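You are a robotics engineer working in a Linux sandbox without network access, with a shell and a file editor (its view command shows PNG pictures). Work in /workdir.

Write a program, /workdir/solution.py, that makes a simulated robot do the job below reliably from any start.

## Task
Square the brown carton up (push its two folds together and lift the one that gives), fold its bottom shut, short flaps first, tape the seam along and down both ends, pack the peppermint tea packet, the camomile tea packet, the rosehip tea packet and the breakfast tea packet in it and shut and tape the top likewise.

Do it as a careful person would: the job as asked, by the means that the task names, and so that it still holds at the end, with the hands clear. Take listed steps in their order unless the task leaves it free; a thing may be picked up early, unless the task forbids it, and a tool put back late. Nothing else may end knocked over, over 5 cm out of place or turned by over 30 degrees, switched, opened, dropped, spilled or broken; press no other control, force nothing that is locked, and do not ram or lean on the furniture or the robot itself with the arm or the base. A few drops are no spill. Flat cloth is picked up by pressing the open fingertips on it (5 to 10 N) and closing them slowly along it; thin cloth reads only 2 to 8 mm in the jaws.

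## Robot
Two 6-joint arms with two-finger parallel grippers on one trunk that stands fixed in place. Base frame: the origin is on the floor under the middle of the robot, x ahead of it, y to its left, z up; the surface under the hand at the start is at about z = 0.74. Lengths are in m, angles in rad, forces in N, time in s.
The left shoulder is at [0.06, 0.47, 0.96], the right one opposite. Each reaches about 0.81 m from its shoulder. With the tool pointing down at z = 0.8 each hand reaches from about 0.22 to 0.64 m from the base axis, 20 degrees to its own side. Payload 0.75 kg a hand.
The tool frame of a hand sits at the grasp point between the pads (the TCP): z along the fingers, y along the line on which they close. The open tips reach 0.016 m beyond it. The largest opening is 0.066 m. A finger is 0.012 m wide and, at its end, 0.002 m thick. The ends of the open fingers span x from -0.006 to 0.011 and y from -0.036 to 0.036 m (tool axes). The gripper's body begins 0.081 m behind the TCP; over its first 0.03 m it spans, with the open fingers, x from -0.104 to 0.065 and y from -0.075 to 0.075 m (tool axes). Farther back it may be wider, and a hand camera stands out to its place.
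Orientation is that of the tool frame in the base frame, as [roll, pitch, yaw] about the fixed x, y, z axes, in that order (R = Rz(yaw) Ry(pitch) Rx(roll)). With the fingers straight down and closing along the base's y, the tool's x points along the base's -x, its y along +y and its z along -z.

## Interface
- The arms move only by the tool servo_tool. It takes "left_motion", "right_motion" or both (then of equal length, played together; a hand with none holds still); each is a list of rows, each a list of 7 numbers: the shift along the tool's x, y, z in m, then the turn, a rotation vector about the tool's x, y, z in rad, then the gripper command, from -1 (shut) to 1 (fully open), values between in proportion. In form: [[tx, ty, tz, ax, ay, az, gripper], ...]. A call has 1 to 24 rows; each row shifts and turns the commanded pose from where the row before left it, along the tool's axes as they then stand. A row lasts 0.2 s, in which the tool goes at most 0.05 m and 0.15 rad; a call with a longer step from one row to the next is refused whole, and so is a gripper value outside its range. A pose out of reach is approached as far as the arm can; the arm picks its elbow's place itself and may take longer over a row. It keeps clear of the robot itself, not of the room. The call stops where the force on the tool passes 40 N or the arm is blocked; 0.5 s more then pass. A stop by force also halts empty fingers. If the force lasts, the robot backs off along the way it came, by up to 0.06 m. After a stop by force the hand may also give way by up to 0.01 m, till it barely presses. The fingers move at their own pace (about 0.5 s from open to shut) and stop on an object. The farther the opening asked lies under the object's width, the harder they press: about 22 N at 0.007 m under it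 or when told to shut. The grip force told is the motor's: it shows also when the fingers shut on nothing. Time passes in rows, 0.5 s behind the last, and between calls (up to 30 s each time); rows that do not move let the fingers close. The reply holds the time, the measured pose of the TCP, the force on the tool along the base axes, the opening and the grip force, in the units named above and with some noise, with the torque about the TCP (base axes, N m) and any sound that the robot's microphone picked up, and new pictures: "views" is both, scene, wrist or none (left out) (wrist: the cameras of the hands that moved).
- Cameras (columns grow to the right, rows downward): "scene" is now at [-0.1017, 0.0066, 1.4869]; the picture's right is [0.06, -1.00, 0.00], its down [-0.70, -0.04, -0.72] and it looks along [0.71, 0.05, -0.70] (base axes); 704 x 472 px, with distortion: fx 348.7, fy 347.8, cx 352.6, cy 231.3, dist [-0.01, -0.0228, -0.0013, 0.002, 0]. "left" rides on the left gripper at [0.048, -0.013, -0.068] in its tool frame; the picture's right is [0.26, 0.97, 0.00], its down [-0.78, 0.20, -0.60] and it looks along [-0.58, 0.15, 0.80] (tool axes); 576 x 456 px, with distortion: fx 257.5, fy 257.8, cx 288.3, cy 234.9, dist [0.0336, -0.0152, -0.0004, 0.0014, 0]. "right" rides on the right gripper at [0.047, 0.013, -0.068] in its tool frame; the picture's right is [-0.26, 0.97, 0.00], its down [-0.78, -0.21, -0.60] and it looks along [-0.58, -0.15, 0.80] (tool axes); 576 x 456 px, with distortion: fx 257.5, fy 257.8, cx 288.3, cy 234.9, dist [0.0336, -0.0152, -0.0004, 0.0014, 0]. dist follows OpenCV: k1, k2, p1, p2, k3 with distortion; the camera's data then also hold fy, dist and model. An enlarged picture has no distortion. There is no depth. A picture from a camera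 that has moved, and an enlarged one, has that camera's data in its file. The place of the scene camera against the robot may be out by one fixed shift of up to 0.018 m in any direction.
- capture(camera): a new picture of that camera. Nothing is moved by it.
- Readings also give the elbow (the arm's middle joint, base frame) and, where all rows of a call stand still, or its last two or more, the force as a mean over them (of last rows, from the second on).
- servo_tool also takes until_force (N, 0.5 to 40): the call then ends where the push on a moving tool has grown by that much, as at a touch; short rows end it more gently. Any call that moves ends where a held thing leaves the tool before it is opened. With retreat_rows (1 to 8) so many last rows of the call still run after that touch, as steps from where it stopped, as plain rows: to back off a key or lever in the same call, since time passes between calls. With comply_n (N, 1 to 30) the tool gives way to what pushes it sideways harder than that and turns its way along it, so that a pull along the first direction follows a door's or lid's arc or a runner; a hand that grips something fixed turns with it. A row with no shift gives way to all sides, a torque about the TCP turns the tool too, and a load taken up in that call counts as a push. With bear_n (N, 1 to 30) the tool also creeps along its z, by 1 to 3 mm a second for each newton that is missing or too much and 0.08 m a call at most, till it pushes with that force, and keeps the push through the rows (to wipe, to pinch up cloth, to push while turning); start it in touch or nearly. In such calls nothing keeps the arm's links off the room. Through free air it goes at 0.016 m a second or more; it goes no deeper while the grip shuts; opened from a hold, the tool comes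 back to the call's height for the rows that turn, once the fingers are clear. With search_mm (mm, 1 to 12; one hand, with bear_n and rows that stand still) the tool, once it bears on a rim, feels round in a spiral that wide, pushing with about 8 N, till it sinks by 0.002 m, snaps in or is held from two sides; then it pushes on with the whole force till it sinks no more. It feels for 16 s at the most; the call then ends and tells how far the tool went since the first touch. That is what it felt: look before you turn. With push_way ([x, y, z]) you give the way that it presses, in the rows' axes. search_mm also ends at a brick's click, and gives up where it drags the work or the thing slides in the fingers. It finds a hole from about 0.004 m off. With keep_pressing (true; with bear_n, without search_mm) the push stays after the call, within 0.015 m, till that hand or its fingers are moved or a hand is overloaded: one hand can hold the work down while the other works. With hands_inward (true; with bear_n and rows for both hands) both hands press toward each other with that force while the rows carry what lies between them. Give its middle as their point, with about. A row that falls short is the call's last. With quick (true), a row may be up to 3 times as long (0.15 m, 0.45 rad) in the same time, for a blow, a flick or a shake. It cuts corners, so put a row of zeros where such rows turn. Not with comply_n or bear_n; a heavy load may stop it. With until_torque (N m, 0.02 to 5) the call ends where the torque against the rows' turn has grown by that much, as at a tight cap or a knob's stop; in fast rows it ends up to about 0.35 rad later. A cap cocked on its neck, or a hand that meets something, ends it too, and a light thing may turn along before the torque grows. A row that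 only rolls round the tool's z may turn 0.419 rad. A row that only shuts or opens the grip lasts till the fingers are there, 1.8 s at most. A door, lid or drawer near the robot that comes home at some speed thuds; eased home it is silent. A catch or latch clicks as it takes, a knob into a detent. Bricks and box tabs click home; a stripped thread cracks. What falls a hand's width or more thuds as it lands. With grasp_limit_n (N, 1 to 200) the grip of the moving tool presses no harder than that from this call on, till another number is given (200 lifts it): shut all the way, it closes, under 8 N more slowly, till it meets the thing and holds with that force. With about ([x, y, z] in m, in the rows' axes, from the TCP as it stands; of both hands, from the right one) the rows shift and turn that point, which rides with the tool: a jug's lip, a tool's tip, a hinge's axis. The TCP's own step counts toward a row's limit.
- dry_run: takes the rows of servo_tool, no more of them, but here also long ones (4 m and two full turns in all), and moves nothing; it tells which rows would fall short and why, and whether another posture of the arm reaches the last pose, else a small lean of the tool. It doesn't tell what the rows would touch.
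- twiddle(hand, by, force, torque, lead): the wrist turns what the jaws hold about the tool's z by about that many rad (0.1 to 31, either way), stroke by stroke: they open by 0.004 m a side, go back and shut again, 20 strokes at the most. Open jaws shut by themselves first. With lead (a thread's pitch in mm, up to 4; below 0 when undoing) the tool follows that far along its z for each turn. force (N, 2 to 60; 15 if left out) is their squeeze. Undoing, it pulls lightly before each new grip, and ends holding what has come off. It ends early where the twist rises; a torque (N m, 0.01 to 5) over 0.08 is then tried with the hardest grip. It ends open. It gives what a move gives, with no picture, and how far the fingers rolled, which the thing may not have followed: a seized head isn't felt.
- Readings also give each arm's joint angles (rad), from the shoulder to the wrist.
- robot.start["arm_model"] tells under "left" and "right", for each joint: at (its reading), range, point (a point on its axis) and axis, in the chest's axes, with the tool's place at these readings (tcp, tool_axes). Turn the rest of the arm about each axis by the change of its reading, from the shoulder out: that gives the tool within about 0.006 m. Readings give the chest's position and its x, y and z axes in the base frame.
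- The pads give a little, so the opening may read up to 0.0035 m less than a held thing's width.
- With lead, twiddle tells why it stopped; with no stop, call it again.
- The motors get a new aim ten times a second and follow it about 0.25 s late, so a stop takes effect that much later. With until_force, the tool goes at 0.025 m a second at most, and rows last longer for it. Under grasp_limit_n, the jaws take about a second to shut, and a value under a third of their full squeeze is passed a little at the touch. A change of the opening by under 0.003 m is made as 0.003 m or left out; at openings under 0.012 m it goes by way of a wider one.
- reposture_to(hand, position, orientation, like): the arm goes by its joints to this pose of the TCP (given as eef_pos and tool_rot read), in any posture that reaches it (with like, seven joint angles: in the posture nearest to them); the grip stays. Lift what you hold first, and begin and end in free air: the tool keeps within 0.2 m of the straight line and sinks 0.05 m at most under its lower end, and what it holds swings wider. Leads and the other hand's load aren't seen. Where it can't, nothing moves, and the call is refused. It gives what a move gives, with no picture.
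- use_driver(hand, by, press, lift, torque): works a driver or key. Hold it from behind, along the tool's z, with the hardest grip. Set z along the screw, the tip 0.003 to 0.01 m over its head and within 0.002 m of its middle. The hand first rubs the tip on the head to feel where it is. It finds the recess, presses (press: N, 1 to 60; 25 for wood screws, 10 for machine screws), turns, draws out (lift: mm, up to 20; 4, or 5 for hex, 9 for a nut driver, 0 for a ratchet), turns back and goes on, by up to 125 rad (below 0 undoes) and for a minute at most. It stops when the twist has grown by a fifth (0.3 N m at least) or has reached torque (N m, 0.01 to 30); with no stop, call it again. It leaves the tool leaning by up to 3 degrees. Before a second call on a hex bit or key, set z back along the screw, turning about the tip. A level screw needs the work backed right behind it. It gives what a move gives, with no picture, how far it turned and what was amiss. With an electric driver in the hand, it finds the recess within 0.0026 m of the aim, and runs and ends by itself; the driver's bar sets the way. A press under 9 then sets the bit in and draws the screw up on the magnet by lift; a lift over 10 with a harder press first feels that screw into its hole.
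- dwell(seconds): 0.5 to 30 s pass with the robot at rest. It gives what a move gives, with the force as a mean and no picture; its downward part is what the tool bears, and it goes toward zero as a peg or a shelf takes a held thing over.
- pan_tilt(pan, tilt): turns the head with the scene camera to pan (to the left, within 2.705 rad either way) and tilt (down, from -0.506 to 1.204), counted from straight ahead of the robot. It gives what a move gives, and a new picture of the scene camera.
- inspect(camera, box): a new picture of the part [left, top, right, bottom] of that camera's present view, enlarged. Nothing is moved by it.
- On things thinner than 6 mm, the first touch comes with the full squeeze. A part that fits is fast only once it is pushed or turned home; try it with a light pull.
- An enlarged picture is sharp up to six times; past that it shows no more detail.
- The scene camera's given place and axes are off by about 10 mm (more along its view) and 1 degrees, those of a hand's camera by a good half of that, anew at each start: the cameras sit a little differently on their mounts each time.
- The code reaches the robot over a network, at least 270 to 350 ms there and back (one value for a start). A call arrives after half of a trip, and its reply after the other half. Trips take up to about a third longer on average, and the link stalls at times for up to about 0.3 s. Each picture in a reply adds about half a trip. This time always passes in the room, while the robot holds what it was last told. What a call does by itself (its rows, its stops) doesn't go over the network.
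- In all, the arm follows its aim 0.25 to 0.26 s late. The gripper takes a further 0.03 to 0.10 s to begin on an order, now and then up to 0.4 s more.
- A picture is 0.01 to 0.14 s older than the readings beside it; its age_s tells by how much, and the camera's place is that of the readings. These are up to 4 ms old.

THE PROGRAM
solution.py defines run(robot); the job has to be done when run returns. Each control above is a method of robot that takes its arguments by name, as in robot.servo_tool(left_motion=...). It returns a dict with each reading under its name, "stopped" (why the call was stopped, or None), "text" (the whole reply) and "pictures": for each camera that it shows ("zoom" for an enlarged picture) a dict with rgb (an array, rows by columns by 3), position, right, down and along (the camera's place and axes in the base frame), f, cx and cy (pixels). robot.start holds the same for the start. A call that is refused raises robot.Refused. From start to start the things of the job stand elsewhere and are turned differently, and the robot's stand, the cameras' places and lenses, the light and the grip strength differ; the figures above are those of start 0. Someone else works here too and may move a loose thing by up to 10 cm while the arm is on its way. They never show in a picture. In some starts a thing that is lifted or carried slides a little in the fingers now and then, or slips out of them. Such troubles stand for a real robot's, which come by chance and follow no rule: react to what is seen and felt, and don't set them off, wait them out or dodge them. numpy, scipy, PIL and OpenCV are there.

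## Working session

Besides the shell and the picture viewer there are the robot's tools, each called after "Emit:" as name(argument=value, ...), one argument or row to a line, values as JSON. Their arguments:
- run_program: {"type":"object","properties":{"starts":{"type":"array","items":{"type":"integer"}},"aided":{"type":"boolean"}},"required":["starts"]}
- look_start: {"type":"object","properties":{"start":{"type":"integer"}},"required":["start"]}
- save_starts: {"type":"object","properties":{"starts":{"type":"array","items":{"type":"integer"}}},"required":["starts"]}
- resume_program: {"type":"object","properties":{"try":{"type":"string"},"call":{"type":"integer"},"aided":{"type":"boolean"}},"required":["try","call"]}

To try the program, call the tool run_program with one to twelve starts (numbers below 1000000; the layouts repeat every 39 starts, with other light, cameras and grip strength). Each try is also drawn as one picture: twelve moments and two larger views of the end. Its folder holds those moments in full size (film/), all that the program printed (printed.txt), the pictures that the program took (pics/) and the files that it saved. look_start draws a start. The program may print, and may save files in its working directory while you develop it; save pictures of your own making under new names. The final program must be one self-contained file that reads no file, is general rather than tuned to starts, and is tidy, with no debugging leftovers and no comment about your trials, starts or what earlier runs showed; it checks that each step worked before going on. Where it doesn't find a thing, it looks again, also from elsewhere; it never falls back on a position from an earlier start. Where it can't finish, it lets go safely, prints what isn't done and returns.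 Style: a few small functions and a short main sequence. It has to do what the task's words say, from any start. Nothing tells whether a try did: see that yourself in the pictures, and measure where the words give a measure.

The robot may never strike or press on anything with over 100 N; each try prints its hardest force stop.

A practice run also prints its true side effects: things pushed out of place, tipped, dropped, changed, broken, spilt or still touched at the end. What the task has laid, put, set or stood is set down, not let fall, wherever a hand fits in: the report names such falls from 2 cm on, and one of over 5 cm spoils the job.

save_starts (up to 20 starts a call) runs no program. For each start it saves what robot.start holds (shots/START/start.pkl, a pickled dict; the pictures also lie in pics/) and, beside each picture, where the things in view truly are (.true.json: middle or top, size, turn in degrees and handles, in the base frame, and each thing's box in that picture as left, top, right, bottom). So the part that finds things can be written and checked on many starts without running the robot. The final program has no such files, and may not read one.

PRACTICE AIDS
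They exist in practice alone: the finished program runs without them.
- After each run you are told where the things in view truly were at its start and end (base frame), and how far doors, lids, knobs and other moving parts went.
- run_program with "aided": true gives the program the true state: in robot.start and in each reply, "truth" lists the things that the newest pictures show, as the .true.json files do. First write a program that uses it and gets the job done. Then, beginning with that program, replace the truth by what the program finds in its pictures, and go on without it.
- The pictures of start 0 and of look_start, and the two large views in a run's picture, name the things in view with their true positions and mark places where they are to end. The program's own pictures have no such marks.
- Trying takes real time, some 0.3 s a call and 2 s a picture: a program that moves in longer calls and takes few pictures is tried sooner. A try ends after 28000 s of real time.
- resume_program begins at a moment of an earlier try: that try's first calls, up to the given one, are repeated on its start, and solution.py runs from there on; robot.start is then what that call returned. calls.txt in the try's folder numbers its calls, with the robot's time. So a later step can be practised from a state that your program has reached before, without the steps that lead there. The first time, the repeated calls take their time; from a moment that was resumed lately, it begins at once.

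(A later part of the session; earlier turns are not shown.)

```bash
cd /workdir && cat src/e_steps.py | head -420
```

```text
# ---------------------------------------------------------------- making room

FLAT = np.array([LENGTH + WIDTH, 0.124, 0.007])           # half sizes of the flat carton
BOX = np.array([LENGTH, WIDTH, UPRIGHT + 0.08 - TABLE])   # and of the open one, from the table up
HAND = np.array([*product((-0.02, 0.02), np.linspace(-0.075, 0.075, 7), (-0.088, -0.113)),        # rail
                 *product((-0.11, -0.085, -0.06), (-0.024, 0.024), (-0.109, -0.15)),              # camera mount
                 *product((0.063,), (-0.024, 0.024), (-0.085, -0.106)),                           # camera
                 *product((-0.02, 0.02), (-0.052, 0.052), (-0.045,))])                            # finger roots
FINGERS = np.array(list(product((-0.008, 0.008), (-0.032, 0.032), (0,))))
WIDE, PACKET_LOAD = opening(0.062), (0.3, np.zeros(3))


def survey(rig, bench):
    """Choose the places of work, clear of the table's edge and of the tape gun."""
    edge = next(x for x in np.arange(0.2, 0.4, 0.005) if bench.on_table((x, -0.1)) > 0 or x > 0.335)
    bench.note_backdrop()
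    bench.gun_home = bench.gun()
    x, gun = max(0.378, edge + 0.095), np.vstack(gun_shape(bench.gun_home))
    right_fold = max(-0.45, *(gun[:, 1] + np.where(np.abs(gun[:, 0] - x) < 0.08, 0.175, 0.07)))
    bench.flat_place = standing(max(x, 0.39), right_fold + LENGTH + 2 * WIDTH, -90)
    bench.station = standing(x, -0.12, -35)
    bench.packing_place = standing(x, 0.7 * (x - 0.385), 0)
    bench.depth = x + 0.16


def hand_fits(T, packets, others=()):
    return (all(gap(apply(T, FINGERS), P, PACKET) > 0.005 and gap(apply(T, HAND), P, PACKET) > 0.01 for P in packets)
            and all(gap(apply(T, HAND), *other) > 0.012 for other in (*others, (shift(-0.3), (0.49, 1, 0.835))))
            and apply(T, HAND)[:, 2].min() > TABLE + 0.015)


def packet_grips(P, leans=(0,), rolls=(0,), turns=(-1,), reaches=(0.027,)):
    """Hand poses on a packet; by default upright ones near either end, with the camera mount beyond that end."""
    return [P @ turn(Z, end) @ shift(-reach, 0, 0.004 - abs(roll) / 6000) @ turn(X, roll) @ pointing((0, 0, 0), lean(X, degrees), way * Y)
            for roll, degrees, reach, way, end in product(rolls, leans, reaches, turns, (0, 180))]


def raised(arm, T):
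    """A pose high enough to pass over the open carton, drawn toward the middle of the arm's side of the table."""
    return pose((*(0.55 * T[:2, 3] + 0.45 * np.array([0.41, 0.22 * arm.side])), 0.985), T[:3, :3])


def fetching(arm, bench, P, packets):
    """Ways to pick up a packet such that it can be lowered into the carton."""
    return [[Goal(shift(z=0.09) @ T, WIDE), Goal(T, SHUT), shift(z=0.06) @ T, raised(arm, T)]
            for T in packet_grips(P) if hand_fits(T, packets, [(bench.packing_place, BOX)])]


def outline_of(P):
    return apply(P, list(product(np.linspace(-1, 1, 5), (-1, 0, 1), (-1,))) * PACKET)


def lies_well(rig, bench, P, packets, zones, margin):
    return (all(gap(outline_of(P), *zone) > margin for zone in (*zones, (bench.packing_place, BOX + 0.01)))
            and rig.left.choose(fetching(rig.left, bench, P, packets)))


def free_spots(bench, packets, rightmost, leftmost):
    """Places on the table with room for a packet and the fingers, in an order that fills a row; those near an edge come last."""
    margin = max(0.044, bench.table[..., 1].max() / 6)

    def rank(spot):
        return spot[0] - 0.3 * spot[1] + 0.2 * abs(heading(spot[2])[0]) + 40 * max(0, margin - bench.on_table(spot))

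    for x, y, yaw in sorted(product(np.arange(0.23, 0.6, 0.015), np.arange(rightmost, leftmost, 0.015), range(-180, 180, 45)), key=rank):
        S = standing(x, y, yaw, TABLE + PACKET[2])
        points = outline_of(S)
        if bench.on_table((x, y)) > 0.022 and points[:, 0].max() < bench.depth and all(gap(points, other, PACKET) > 0.022 for other in packets):
            yield S


def carrying(arm, bench, P, packets, spots):
    """A way to carry a packet to the first of the spots that suits the arm, if there is one."""
    up = shift(z=0.055)
    grips = [T for T in packet_grips(P, (0, 25, 42), (0, 12, -12, 24, -24), (1, -1), (0, 0.025))
             if hand_fits(T, packets, bench.obstacles) and arm.choose([[T @ shift(z=-0.1), T, up @ T]])][:8]
    for S in spots if grips else ():
        ends = [(T, S @ inv(P) @ T) for T in grips if apart(P, S)[1] < 170 and hand_fits(S @ inv(P) @ T, packets, bench.obstacles)]
        chosen = arm.choose([Goal(T @ shift(z=-0.1), WIDE), Goal(T, SHUT), up @ T, up @ E, shift(z=0.012) @ E,
                             Goal(E, WIDE), E @ shift(z=-0.1)] for T, E in ends)
        if chosen:
            return arm, chosen[0]
    return None


def grasp(rig, bench, name, arm, ways):
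    """Shut the hand on a thing by one of the ways, if the thing has stayed in place, and return the rest of that way."""
    grip, *rest = rig.approach({arm: ways})[arm]
    for T in (between(arm.goal, grip.pose, 0.72), grip.pose):
        bench.confirm(name)
        rig.go(arm, T, tolerance=0.01)
    bench.confirm(name)
    rig.go(arm, grip)
    require(rig.holds(arm), f"the {name} is not in the hand")
    return rest


def laying_back(arm, lifted, middle):
    """Ways back to where a packet is being gripped. The first lays it flat even if it has come to hang from the fingers."""
    place = arm.goal[:3, 3]
    lever = (middle - place) * (1, 1, 0)
    arc = [pose(place + out * lever + up * Z, lifted[:3, :3]) for out, up in ((2.5, 0.1), (2.5, 0.05), (1.3, 0.042), (0.4, 0.02))]
    return [[raised(arm, lifted), *way] for way in (arc, [lifted])]


def pick_up(rig, bench, name, arm, ways, load=PACKET_LOAD, widths=(0.034, 0.054)):
    lifted, *rest = grasp(rig, bench, name, arm, ways)
    arm.load = load
    arm.ways_back = laying_back(arm, lifted.pose, bench.seen[name].middle) if name in PACKETS else [[lifted, lifted]]
    rig.go(arm, lifted)
    require(widths[0] < rig.width(arm) < widths[1], f"the {name} does not sit in the hand")
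    return rest


def make_room(rig, bench, zones=()):
    """Move aside the packets that lie in one of the zones or cannot be packed from where they lie.

    One that the left hand cannot get at is first brought nearer by the right hand."""
    packets = {name: bench.packet(name) for name in PACKETS if name not in bench.packed}
    for name in 3 * sorted(packets, key=lambda name: -packets[name][1, 3]):
        P, others = packets[name], [packets[other] for other in packets if other != name]
        aside = (S for S in free_spots(bench, others, 0.1, 0.5) if lies_well(rig, bench, S, others, zones, 0.012))
        nearer = (S for S in free_spots(bench, others, P[1, 3] + 0.06, 0.11) if S[0, 3] > 0.33 and not bench.obstacles)
        plan = not lies_well(rig, bench, P, others, zones, 0.003) and (
            carrying(rig.left, bench, P, others, aside) or carrying(rig.right, bench, P, others, nearer))
        if plan:
            arm, way = plan
            rig.go(arm, *pick_up(rig, bench, name, arm, [way]))
            arm.load = EMPTY
            rig.rest(arm)
            bench.expect(name, way[-2].pose)
            packets[name] = bench.packet(name)


# ---------------------------------------------------------------- squaring the carton up

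def apart(A, B):
    """The distance and the angle between two poses on the table."""
    return np.linalg.norm((A - B)[:2, 3]), abs(yaw_of(inv(A) @ B))


def dragging(arm, way, along, force):
    """Ways for a hand to press on the flat carton and take it through some poses."""
    out = unit((apply(way[0], along * X) + apply(way[-1], along * X) - 2 * arm.base[:3, 3]) * (1, 1, 0))
    for degrees in (0, 22, 42):
        T = inv(way[0]) @ pointing(apply(way[0], (along, 0, 0.011)), lean(out, degrees), np.cross(Z, out))
        yield [Goal(shift(z=0.03) @ way[0] @ T @ shift(z=-0.06), SHUT), shift(z=0.008) @ way[0] @ T,
               *(Goal(F @ T, push=-force * Z) for F in way), shift(z=0.008) @ way[-1] @ T, shift(z=0.03) @ way[-1] @ T @ shift(z=-0.06)]


def lay_ready(rig, bench):
    """Slide the flat carton to where both hands get at its folds."""
    goal, middle = bench.flat_place, shift(WIDTH)
    zones = [(goal @ shift(-0.1), (0.065, FLAT[1], 0.1)), (goal @ shift(-0.1), (0.16, 0.04, 0.1)), (bench.station, BOX + 0.025)]
    for _ in range(5):
        flat, _ = bench.lying_carton(88, OPENINGS[:1])
        distance, skew = apart(flat @ middle, goal @ middle)
        turning = [between(flat @ middle, goal @ middle, part) @ inv(middle) for part in np.linspace(0, min(1, 50 / (skew + 1)), 4)]
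        make_room(rig, bench, zones + [(F @ middle, FLAT + 0.012) for F in turning[1:]])
        if distance < 0.018 and skew < 7:
            return flat
        plans = {rig.left: list(dragging(rig.left, turning, -0.07, 6)), rig.right: list(dragging(rig.right, turning, 0.19, 6))}
        if skew < 4 or not all(arm.choose(ways) for arm, ways in plans.items()):
            plans = {rig.right: dragging(rig.right, [flat, pose((goal @ middle - flat @ middle)[:3, 3]) @ flat], 0.08, 6)}
        paths = rig.approach(plans)
        bench.confirm("carton")
        rig.move(paths, tolerance=0.03)
        rig.rest(*paths)
    raise Trouble("the flat carton does not slide into place")


GAUGE = 0.0095   # the opening at which, with one fingertip on the table, the other meets the middle of the right fold


def at_fold(flat, side, way, angle=2.0, out=-0.0015, up=0.0):
    """A fingertip against the left (side 1) or right (side -1) fold of the lying carton, which is opened by an angle."""
    fold = shift(-LENGTH, 0, 0.001) if side > 0 else shift(LENGTH, 0, 0.002) @ turn(Y, -angle) @ shift(2 * WIDTH)
    return flat @ pointing(fold[:3, 3] + (-side * out, 0, up), lean(side * X, 40), way * Z) @ shift(y=-way * (side < 0) * GAUGE / 2)


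def square_up(rig, bench):
    """Push the two folds together and lift the one that gives, so far over that the carton springs back square."""
    left, right = rig.arms
    flat, angle = bench.lying_carton()
    if angle < 20 and apart(flat, bench.flat_place)[0] > 0.03:
        flat = lay_ready(rig, bench)
    flat = flat @ shift(0.008)
    arc = [(angle, 8), *((a, force) for a, force in ((12, 8), (13, 20), (32, 14), (45, 10), (60, 10), (72, 9), (84, 8)) if a > angle)]
    over = (110, 6), (124, 4), (137, 3)
    paths = rig.approach({arm: [[Goal(at_fold(flat, arm.side, way, angle, 0.03, 0.09), grip), *(at_fold(flat, arm.side, way, a) for a, _ in (*arc, *over))]
                                for way in (1, -1)] for arm, grip in ((left, SHUT), (right, opening(GAUGE)))})
    bench.confirm("carton")

    def at(arm, *place):
        return at_fold(flat, arm.side, np.sign(paths[arm][0].pose[2, 1]), *place)

    def lifting(angle, force):
        return Goal(at(right, angle), push=(flat @ turn(Y, -angle))[:3, :3] @ (-force, 0, min(angle / 40, 1.2)))

    def bracing(angle, force):
        return Goal(at(left), push=-lifting(angle, force).push * (1, 1, 0) - 3 * Z)

    rig.move({left: [at(left, 0, 0.018, 0.01), at(left, 0, 0.018, 0.001), bracing(angle, 5)],
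              right: [at(right, angle, 0, 0.01), *2 * [Goal(at(right, angle), push=-3 * Z * (angle < 5))]]})
    for stage in arc:
        rig.move({left: [bracing(*stage)], right: [lifting(*stage)]}, tolerance=0.03)
        slack = (rig.miss(right) - rig.miss(left)) @ unit((right.goal - left.goal)[:3, 3])
        require(slack > -0.014, "the finger has slipped off the fold")
        if slack > 0.009:
            rig.move({left: [bracing(angle, 8)], right: [lifting(angle, 8)]})
            raise Trouble("the fold does not give")
    rig.move({left: [at(left, 0, 0.015, 0.008), at(left, 0, 0.06, 0.1)], right: [lifting(90, 8), lifting(100, 8)]}, speed=0.08, tolerance=0.03)
    rig.rest(left)
    rig.go(right, *(lifting(*stage) for stage in over), tolerance=0.03)
    rig.go(right, *(lifting(a, 3) for a in (120, 100, 86)), at(right, 86, 0.02, 0.1))
    rig.rest(right)
    bench.expect("carton", shift(z=WIDTH) @ flat)
    require(bench.lying_carton()[1] > 70, "the carton has not stayed square")


def stand_up(rig, bench):
    """Take the squared carton by its upper wall, and stand it on its top flaps."""
    arm = rig.right
    flat, angle = bench.lying_carton()
    B, v = lying(flat, angle), flat[:3, 1]
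    wall = apply(B, WIDTH * heading(angle) - 0.005 * Z)

    def ways():
        for way in (-1, 1):
            T, before = pointing(wall, v, way * Z), pointing(wall - 0.1 * v, lean(v, 68), way * Z)
            E = shift(z=ON_FLAPS - TABLE) @ bench.station @ turn(Z, 180) @ inv(B) @ T
            yield [Goal(shift(z=0.1) @ before, opening(0.045)), before, Goal(T, SHUT), shift(z=0.088) @ T,
                   pointing(E[:3, 3] + (0.09, 0, 0.08), -Z, way * v), shift(z=0.06) @ E, shift(z=0.012) @ E,
                   Goal(E, opening(0.026)), shift(z=0.15) @ E]

    path = rig.approach({arm: ways()})
    rig.move(path, slice(1))
    bench.confirm("carton")
    rig.move(path, slice(1, 2))
    arm.load, arm.ways_back = (0.9, 0.04 * Z), []
    rig.move(path, slice(2, -3))
    require(rig.width(arm) > 0.001, "the carton is not in the hand")
    rig.move(path, slice(-3, None))
    arm.load = EMPTY
    rig.rest(arm)
    bench.expect("carton", shift(z=0.12) @ bench.station)
    bench.obstacles = [(bench.station, BOX)]


# ---------------------------------------------------------------- carrying the carton between both hands

CLASP_LEVELS = {ON_FLAPS: 0.832, UPRIGHT: 0.82}


def on_wall(side, way, C, roll, slope, skew, out, force=0.0, up=0.0):
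    """Fingertips against a long wall, the left ones shut so that both right ones bear. C lies on the axis through the hands."""
    T = shift(0, side * (WIDTH + 0.002 + out), up) @ turn(Z if side > 0 else Y, skew) @ turn(X, side * slope) @ turn(Y, roll)
    return Goal(C @ T @ pointing((0, 0, 0), -side * Y, way * X), SHUT if side > 0 else opening(0.06), -side * force * C[:3, 1])


def clasping(side, start, end, roll):
    high, above = (pose((*C[:2, 3], 0.945), C[:3, :3]) for C in (start, end))
    for (slope, skew), way in product([(35, 28)] if side > 0 else [(35, 0), (26, 0), (48, 0), (40, 35), (40, -35)], (1, -1)):
        taking = [(start, 0, 10, skew, 0.03, 0, 0.15), *((start, 0, slope, skew, *press) for press in ((0.02, 0), (0.003, 0), (0.003, 6)))]
        shifting = [(between(start, end, part), 0, slope, skew, 0.003, 6, 0.012) for part in (0, 0.5, 1)]
        turning = [(high, 0, 25, skew, 0.002, 6), *((above, part, 0, 0, 0, 6) for part in np.linspace(0, roll, 5)), (above, roll, 25, skew, 0.002, 6)]
        leaving = [(end, roll, slope, skew, *press) for press in ((0.003, 6), (0.003, 0), (0.025, 0), (0.05, 0, 0.14))]
        goals = [on_wall(side, way, *stage) for stage in taking + (turning if roll else shifting) + leaving]
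        if hand_fits(goals[1].pose, ()) and hand_fits(goals[-2].pose, ()):
            yield goals


def push_round(rig, C):
    """Turn the carton toward the left arm, by pushing on its far end."""
    rig.move(rig.approach({rig.right: clasping(-1, C @ shift(0.07), C @ shift(0.065, 0.045) @ turn(Z, 18), 0)}))
    rig.rest()


def carry(rig, bench, B, goal, rolls=(0,)):
    start, end = (pose((*T[:2, 3], CLASP_LEVELS[round(T[2, 3], 3)]), T[:3, :3]) for T in (B, goal))
    for along, roll in product((0, 0.025, -0.025, 0.05, -0.05), rolls):
        plans = {arm: list(clasping(arm.side, start @ shift(along), end @ shift(-along if roll else along, 0, 0.002), roll)) for arm in rig.arms}
        if all(arm.choose(ways) for arm, ways in plans.items()):
            break
    else:
        push_round(rig, start)
        raise Trouble("the carton stood out of the left arm's reach")
    paths = rig.approach(plans)
    bench.confirm("carton")
    rig.move(paths, slice(3))
    rig.move(paths, slice(3, -4), speed=0.08)
    rig.move(paths, slice(-4, None))
    rig.rest()
    bench.expect("carton", shift(z=-0.02) @ goal)


def bring_to(rig, bench, place, height):
    """Take the carton to a place, unless it stands there."""
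    for _ in range(3):
        B, _ = bench.carton(height)
        if np.all(np.less(apart(B, place), (0.016, 6.5))):
            return B
        carry(rig, bench, B, shift(z=height - TABLE) @ place)
    raise Trouble("the carton does not come to its place")


def turn_over(rig, bench):
    """Turn the carton onto its taped bottom."""
    carry(rig, bench, bench.carton(ON_FLAPS)[0], shift(z=UPRIGHT - TABLE) @ bench.packing_place, (180, -180))
    bench.obstacles = [(bench.packing_place, BOX)]


# ---------------------------------------------------------------- folding the flaps

SHORT_FORCE, LONG_FORCE = 2.6, 3.95   # N at the free edge that bend a flap


def hinge(B, side, along=0.0):
    """The frame on a flap's hinge, its x inward. The side is the direction of that wall from the middle, in degrees."""
    return B @ turn(Z, side + 180) @ (shift(-WIDTH, along, 0.004) if side % 180 else shift(-LENGTH, along))


def laid_over(degrees, way):
    """Shut fingers, leaning toward x, that lie on the origin with their flat side: a fingertip pressed hard digs into card."""
    return pointing((0, 0, 0), lean(X, degrees), way * Z) @ shift(0, way * 0.0095, 0.016)


def on_edge(H, skew, way, angle, force=0.0, up=0.0):
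    """Shut fingers laid over a flap's free edge, bearing mostly downward so that the carton neither slides nor tips."""
    sine, cosine = np.sin(np.radians(angle)), np.cos(np.radians(angle))
    down = force / max(sine, 1 / 3)
    inward = max(0, force * min(1, angle / 10) - down * sine) / max(cosine, 0.5)
    T = H @ shift(FLAP * sine, 0, FLAP * cosine + up) @ turn(Z, skew) @ laid_over(70 - angle / 10, way)
    return Goal(T, SHUT, inward * H[:3, 0] - down * Z)


def on_face(H, axes, radius, angle, force=0.0, up=0.0):
    """Fingertips on the outer face of a flap."""
    return Goal(pose(apply(H @ turn(Y, angle), (-0.003, 0, radius)) + up * Z, axes[:3, :3]), push=-force * Z)


def folding(H, skew, way, force, start, end):
    return ([on_edge(H, skew, way, start, up=up) for up in (0.07, 0.01)]
            + [on_edge(H, skew, way, angle, force) for angle in (start, *(a for a in (10, 20, 35, 55, 72) if start < a < end), end)])


def releasing(H, skew, way):
    return [on_edge(H, skew, way, angle, up=up) for angle, up in ((60, 0), (42, 0.003), (28, 0.03), (28, 0.08))]


def bend_short_flap(rig, bench, height, side):
    """Bend a short flap in, so that it springs back only halfway."""
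    arm, B = rig.left if side else rig.right, bring_to(rig, bench, bench.station, height)
    options = [(hinge(B, side, skew / 1000), skew, way) for skew in ((0, -20) if side else (-25, -35)) for way in (1, -1)]
    path = rig.approach({arm: [folding(*option, SHORT_FORCE, 0, 78) + releasing(*option) for option in options]})
    bench.confirm("carton")
    rig.move(path, slice(-4))
    rig.move(path, slice(-4, None))
    rig.rest(arm)


def hold_short_flaps(rig, bench, B):
    """Press both short flaps level, and wedge the open right hand between their edges."""
    left, right = rig.arms
    far, near = hinge(B, 0, 0.035), hinge(B, 180)
    stages = (20, 0, 0.08), (20, 0, 0.03), (35, 0, 0.002), (55, 0.4, 0), (75, 0.9, 0), (90, 1, 0), (103, 1, 0)

    def with_one_finger(way):
        goals = [on_face(far, B @ pointing(Z, -Z, way * X), 0.068, angle, 2.9 * share, up) for angle, share, up in stages]
        return [Goal(goal.pose @ shift(y=-0.034 * way), OPEN, goal.push) for goal in goals]

    def with_both(way):
        return [on_face(near, B @ pointing(Z, lean(X, 55), way * Z), 0.045, min(angle, 94), 4.4 * share, up)._replace(grip=SHUT)
                for angle, share, up in stages]

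    paths = rig.approach({right: map(with_one_finger, (-1, 1)), left: map(with_both, (1, -1))})
    bench.confirm("carton")
    rig.move(paths, tolerance=0.012)
    wedge = pose(apply(B, (-0.004, -0.035, -0.015)), right.goal[:3, :3])
    rig.go(right, Goal(wedge, push=-3 * B[:3, 0] - 3 * Z), Goal(wedge, push=-4 * Z), speed=0.03)
    rig.go(left, shift(z=0.015) @ left.goal, shift(z=0.06) @ left.goal @ shift(z=-0.13))


def shut(rig, bench, height):
    """Fold the long flaps onto the short ones, which must stay level meanwhile, and leave the left hand holding them."""
    left, right = rig.arms
    B, flaps = bench.carton(height)
    first, second = hinge(B, 90, -0.085), hinge(B, 270, -0.05)

    def first_flap(skew, way):
        axes = on_edge(first, skew, way, 89).pose
        return (folding(first, skew, way, LONG_FORCE, flaps[1], 78) + releasing(first, skew, way)[:-1]
                + [on_face(first, axes, 0.05, *stage) for stage in ((20, 0, 0.03), (40, 0, 0.003), (55, 2.5), (75, 5), (90, 10), (90, 0, 0.026))]
                + [on_edge(first, skew, way, 89, up=0.024), on_edge(first, skew, way, 89, 11)])

    options = list(product((30, 42), (-1, 1)))
    if flaps[1] == 90:
        return rig.move(rig.approach({left: [[on_edge(first, *option, 89, up=0.07), *first_flap(*option)[-2:]] for option in options]}))
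    if flaps[1] < 30:
        hold_short_flaps(rig, bench, B)
    path = rig.approach({left: [first_flap(*option) for option in options]})
    rig.move(path, slice(-11), tolerance=0.012)
    rig.move(path, slice(-11, -3), tolerance=0.012)
    if flaps[1] < 30:
        rig.go(right, shift(z=0.12) @ right.goal, pose(0.15 * Z - 0.07 * B[:3, 1]) @ right.goal)
    rig.move(rig.approach({right: [folding(second, skew, way, LONG_FORCE, flaps[3], 89) + [on_edge(second, skew, way, 89, 11)]
                                   for skew in (0, 8) for way in (-1, 1)]}), tolerance=0.014)
    rig.move(path, slice(-3, None), tolerance=0.012)
    rig.go(right, shift(z=0.015) @ right.goal, shift(z=0.04) @ right.goal @ shift(z=-0.1))
    rig.rest(right)


# ---------------------------------------------------------------- taping

GUN_WEIGHT, GUN_MIDDLE = 4.4, np.array([0.0265, 0, 0])

# The roller's way up one end, along the seam and round to the other end, where tilting the gun at last brings the blade on.
# Each row: place along and above, tilt, twist in the grip, push ahead and down.
FIRST_END = ((-0.14, 0, -8), (-0.137, -0.06, -8), (-0.1245, -0.06, -6), (-0.1245, -0.06, -4, 5, 4.5, 0),
             (-0.1245, -0.045, -4, 5, 4.5, -1), (-0.1245, -0.009, -4, 5, 4.5, -1), (-0.13, -0.005, -3, 2), (-0.13, 0.028, 0, 1))
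```

```bash
cd /workdir && cat src/e_steps.py | sed -n 420,700p
```

```text
             (-0.1245, -0.045, -4, 5, 4.5, -1), (-0.1245, -0.009, -4, 5, 4.5, -1), (-0.13, -0.005, -3, 2), (-0.13, 0.028, 0, 1))
ONTO_SEAM = (-0.094, 0.028, 5), (-0.094, 0.012, 5, 0, 0, 6), (-0.03, 0.012, 10, 0, 1.5, 7)
ALONG_SEAM = (0.101, 0.012, 25, 0, 1.5, 7), (0.101, 0.024, 30), (0.145, 0.026, 60), (0.145, -0.025, 60)
CUT = (0.1245, -0.055, 33, -4, -2, 0), (0.15, -0.03, 35), (0.15, 0.04, 20), (0, 0.07, 0)


def on_last_end(above, force):
    return 0.1245, above, 60, -1.3 * force, -force, force / 2


def rolling(B, along, above, tilt, twist=0, ahead=0, down=0):
    swerve = 0.007 * (along > LENGTH)   # leaning on the last end, the gun gives way sideways by so much
    seam = B @ shift(0, swerve, 0.006) @ turn(Z, 180)
    T = seam @ pose((along, 0, above), np.c_[-Z, -X, Y]) @ turn(Z, tilt) @ turned_about(apply(inv(ROLLER), PINCH), Z, -twist)
    return Goal(T, push=ahead * seam[:3, 0] - down * Z)


def roll(rig, B, *rows):
    """Lead the roller on, and tell whether tape was heard to rip off the roll."""
    rips = rig.rips
    rig.go(rig.right, *(rolling(B, *row) for row in rows), speed=0.03, tolerance=0.025)
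    return rig.rips > rips


def on_handle(degrees, along=-0.034, depth=0.022, way=-1):
    return pointing((along, HANDLE[1, 3], -depth), lean(X, degrees), way * Y)


def hovers(T):
    """Poses above a grip on the gun, the later ones with the nose higher."""
    return [shift(z=0.09) @ T @ turn(Y, degrees) for degrees in (10, 20, 30, 0)]


def handy_place(arm, G):
    """The nearest place where the hand can take the gun from behind."""
    for ahead, yaw in product((0, 0.03, 0.05, 0.07, 0.09, 0.11, -0.03), (0, 11, -11, 18, -18)):
        place, errors = shift(ahead) @ G @ turn(Z, yaw), (0, -3, 3, -6, 6) if ahead or yaw else (0, -3, 3)
        grips = [shift(-0.008 * (ahead > 0)) @ place @ turn(Z, error) @ on_handle(38) for error in errors]
        if all(hand_fits(T, ()) and arm.choose([above, T] for above in hovers(T)) for T in grips):
            return place
    raise Trouble("the tape gun is out of reach")


def slide_gun(rig, bench, start, end):
    arm, up = rig.right, shift(z=0.08)
    ways = [[Goal(up @ start @ T, opening(0.043)), Goal(start @ T, SHUT), Goal(end @ T, push=1.5 * Z), Goal(end @ T, opening(0.043)), up @ end @ T]
            for T in (on_handle(degrees, -0.04, 0.016, 1) for degrees in (10, 30))]
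    rig.go(arm, *grasp(rig, bench, "tape gun", arm, ways), tolerance=0.02)
    rig.rest(arm)
    bench.expect("tape gun", end)


def take_gun(rig, bench):
    arm, G = rig.right, bench.gun()
    for _ in range(3):
        if not np.allclose(handy_place(arm, G), G):
            slide_gun(rig, bench, G, handy_place(arm, G))
            G = bench.gun()
    bench.gun_place, T = G, G @ on_handle(38)
    held = inv(on_handle(49, -0.038, 0.019))
    pick_up(rig, bench, "tape gun", arm, [[Goal(above, opening(0.043)), Goal(T, SHUT), above] for above in hovers(T)],
            (GUN_WEIGHT, apply(held, GUN_MIDDLE)), (0.018, 0.026))
    arm.frame, arm.load = TIPS @ held @ ROLLER, (GUN_WEIGHT, apply(inv(ROLLER), GUN_MIDDLE))


def put_gun_back(rig, bench):
    """Slide the gun to where it lay at first, if it has left that place."""
    for _ in range(3):
        G = bench.gun()
        if np.all(np.less(apart(G, bench.gun_home), (0.025, 20))):
            return
        slide_gun(rig, bench, G, bench.gun_home)
    raise Trouble("the tape gun does not come back to its place")


def return_gun(rig, bench):
    arm, level = rig.right, bench.gun_place @ ROLLER @ inv(rig.right.frame) @ TIPS
    arm.frame, arm.load = TIPS, (GUN_WEIGHT, apply(inv(level) @ bench.gun_place, GUN_MIDDLE))
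    T = shift(z=-0.002) @ level @ turn(Y, -9)
    rig.move(rig.approach({arm: [[above, shift(z=0.006) @ T] for above in hovers(T)]}), tolerance=0.025)
    arm.load = EMPTY
    rig.go(arm, Goal(T, opening(0.043)), tolerance=0.025)
    rig.go(arm, arm.choose([T, above] for above in hovers(T))[0][-1])
    rig.rest(arm)


def begin_strip(rig, bench, height, holding):
    """While the left hand holds the flaps, tape the far end and enough of the seam to keep them shut."""
    arm = rig.right
    rig.go(rig.left, holding)
    B, _ = bench.carton(height)
    take_gun(rig, bench)
    way = [rolling(B, *row) for row in (*FIRST_END, *ONTO_SEAM, *ALONG_SEAM, on_last_end(-0.06, 6), *CUT)]
    rig.approach({arm: [[shift(-0.03, -0.15, 0.02) @ way[0].pose, *way]]})
    roller = rig.where(arm)
    arm.frame = arm.frame @ inv(roller) @ bench.held_gun(roller @ inv(ROLLER)) @ ROLLER
    bench.confirm("carton")
    require(roll(rig, B, *FIRST_END) and roll(rig, B, *ONTO_SEAM), "the tape does not run off the roll")
    return B


def tape(rig, bench, height):
    """Roll a strip on. Once it holds the flaps, the left hand makes way and steadies the carton."""
    left, right = rig.arms
    B = persist(rig, [right], begin_strip, rig, bench, height, Goal(left.goal, push=left.push))
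    pins = [hinge(B, 90, -0.035) @ turn(Z, skew) @ laid_over(76, np.sign(left.goal[2, 1])) for skew in (30, 45)]
    pinning = left.onward([shift(z=0.02) @ left.goal, shift(z=0.02) @ T, Goal(T, push=-12 * Z),
                           shift(-0.01, 0.01, 0.02) @ T, shift(-0.04, 0.07, 0.1) @ T] for T in pins)
    rig.go(left, *pinning[:3])
    roll(rig, B, *ALONG_SEAM)
    force = 1 + next((force for force in (2, 3, 4) if roll(rig, B, on_last_end(-0.025, force))), 4.5)
    roll(rig, B, on_last_end(-0.03, force), on_last_end(-0.06, force), *CUT)
    rig.go(right, shift(-0.03, -0.15, 0.02) @ right.goal)
    rig.go(left, *pinning[3:])
    rig.rest(left)
    return_gun(rig, bench)


def is_taped(rig, bench, height):
    """Look at the seam and the near end with the head, and at the far end with the right hand."""
    B, _ = bench.carton(height)
    near, far = ([(end * LENGTH, 0, -down) for down in (0.012, 0.028, 0.044)] for end in (-1, 1))
    seam, view = [(along, 0, 0.006) for along in np.linspace(-0.102, 0.102, 12)], bench.zoom(B[:3, 3], 0.23)
    if not (shows_tape(view, B, seam, 0.085) and shows_tape(view, B, near, 0.22)):
        return False
    rig.approach({rig.right: [[Goal(B @ pointing(far[1], (-0.6, across, -0.55), -X) @ shift(z=-0.13), OPEN)] for across in (0.6, 0.9)]})
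    view = bench.hand(rig.right)
    rig.rest(rig.right)
    return shows_tape(view, B, far, 0.13)


# ---------------------------------------------------------------- packing

# Along the carton, for each packet: where it is lowered, how far it pushes the earlier ones, and where it is let go.
SLOTS = (0.026, 0.026, 0.026), (-0.033, 0.038, -0.036), (0.022, -0.039, -0.036), (0.022, 0.022, 0.022)


def in_carton(B, along, height):
    return B @ shift(along, -0.035, height - UPRIGHT) @ turn(Y, -250 * along) @ pointing((0, 0, 0), lean(-Y, 22), X)


def over_carton(B):
    return B @ pointing((0, 0.015, 0.135), lean(-Y, 12), X)


def put_in(rig, bench, name, B, taken):
    """Lower a packet into the carton, as far from the taken places as its slot allows, and push the earlier ones aside with it."""
    arm, (enter, push, leave) = rig.left, SLOTS[len(bench.packed)]
    enter = max(enter + 0.003 * np.array(sorted(range(-4, 5), key=abs)), key=lambda x: np.abs(x - np.array(taken)).min(initial=0.034))
    make_room(rig, bench)
    others = [bench.last_packet(other) for other in PACKETS if other not in (name, *bench.packed)]
    rig.go(arm, *pick_up(rig, bench, name, arm, fetching(arm, bench, bench.last_packet(name), others)))
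    path = rig.approach({arm: [[in_carton(B, enter, height) for height in (0.99, 0.85, 0.803)]]})
    require(rig.holds(arm), f"the {name} has slipped out")
    bench.confirm("carton")
    rig.move(path, slice(1), tolerance=0.012)
    rig.move(path, slice(1, None), tolerance=0.014)
    level = rig.where(arm)[2, 3] + 0.002
    rig.go(arm, *(in_carton(B, along, level) for along in (enter, push, leave)), Goal(in_carton(B, leave, level - 0.012), opening(0.057)))
    arm.load = EMPTY
    rig.go(arm, in_carton(B, leave, 0.85), in_carton(B, leave, 0.93), over_carton(B))


def pack(rig, bench, name):
    """Put a packet into the carton, unless it shows there already."""
    arm, B = rig.left, bring_to(rig, bench, bench.packing_place, UPRIGHT)
    rig.approach({arm: [[Goal(over_carton(B), WIDE)]]})
    view = bench.hand(arm)
    if len(packed_along(view, B, name)) < 6:
        rig.rest(arm)
        put_in(rig, bench, name, B, packed_along(view, B, *PACKETS))
        require(len(packed_along(bench.hand(arm), B, name)) >= 6, f"the {name} does not show in the carton")
    rig.rest(arm)
    bench.packed.append(name)


# ---------------------------------------------------------------- the job

def set_down(rig, arm):
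    """Lower what a hand holds, over the place that it came from, till it stands."""
    if arm.ways_back:
        with suppress(Trouble):
            rig.go(arm, *arm.onward([shift(z=up) @ arm.goal] for up in (0.18, 0.1, 0.05, 0)), tolerance=1)
            rig.move(rig.approach({arm: arm.ways_back}), tolerance=1)
    while rig.miss(arm)[2] < 0.008 and arm.goal[2, 3] > TABLE + 0.01:
        rig.go(arm, shift(z=-0.01) @ arm.goal, tolerance=1)


def let_go(rig, arms):
    """Stop pressing, set down what the hands carry, and draw them back."""
    with suppress(Trouble):
        rig.move({arm: [rig.where(arm)] for arm in arms}, tolerance=1)
    for arm in arms[::-1]:
        arm.frame = TIPS
        with suppress(Trouble):
            if arm.load[0] and rig.holds(arm):
                set_down(rig, arm)
        arm.load, arm.ways_back = EMPTY, []
        with suppress(Trouble):
            if not np.allclose(arm.joints, REST, atol=0.1):
                rig.go(arm, Goal(arm.goal, opening(rig.width(arm) + 0.018) if rig.holds(arm) else None), tolerance=1)
                rig.go(arm, *arm.onward([shift(z=up) @ arm.goal @ shift(z=up - 0.13)] for up in (0.02, 0.07, 0.13)), tolerance=1)
    rig.reset(*arms)


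def persist(rig, arms, step, *arguments):
    """Try a step up to six times."""
    for tries_left in reversed(range(6)):
        try:
            return step(*arguments)
        except Trouble as trouble:
            print(f"{step.__name__.replace('_', ' ')}: {trouble}")
            let_go(rig, arms)
            if not tries_left:
                raise


def seal(rig, bench, height):
    bring_to(rig, bench, bench.station, height)
    if not is_taped(rig, bench, height):
        shut(rig, bench, height)
        tape(rig, bench, height)
        require(is_taped(rig, bench, height), "the tape does not cover the seam and both ends")


STEPS = [("square the carton up", [(calibrate,), (survey,), (lay_ready,), (square_up,), (stand_up,)]),
         ("shut and tape the bottom", [(bend_short_flap, ON_FLAPS, 0), (bend_short_flap, ON_FLAPS, 180), (seal, ON_FLAPS)]),
         ("pack the tea", [(make_room,), (turn_over,), *((pack, name) for name in PACKETS)]),
         ("shut and tape the top", [(bend_short_flap, UPRIGHT, 0), (bend_short_flap, UPRIGHT, 180), (seal, UPRIGHT)]),
         ("put the tape gun back", [(put_gun_back,)])]


def run(robot):
    rig = Rig(robot)
    bench = Bench(rig)
    for k, (_, steps) in enumerate(STEPS):
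        try:
            for step, *arguments in steps:
                persist(rig, rig.arms, step, rig, bench, *arguments)
        except Trouble as trouble:
            print(f"Not done: {'; '.join(what for what, _ in STEPS[k:])} ({trouble}).")
            return
    print("The carton is packed and taped.")
```

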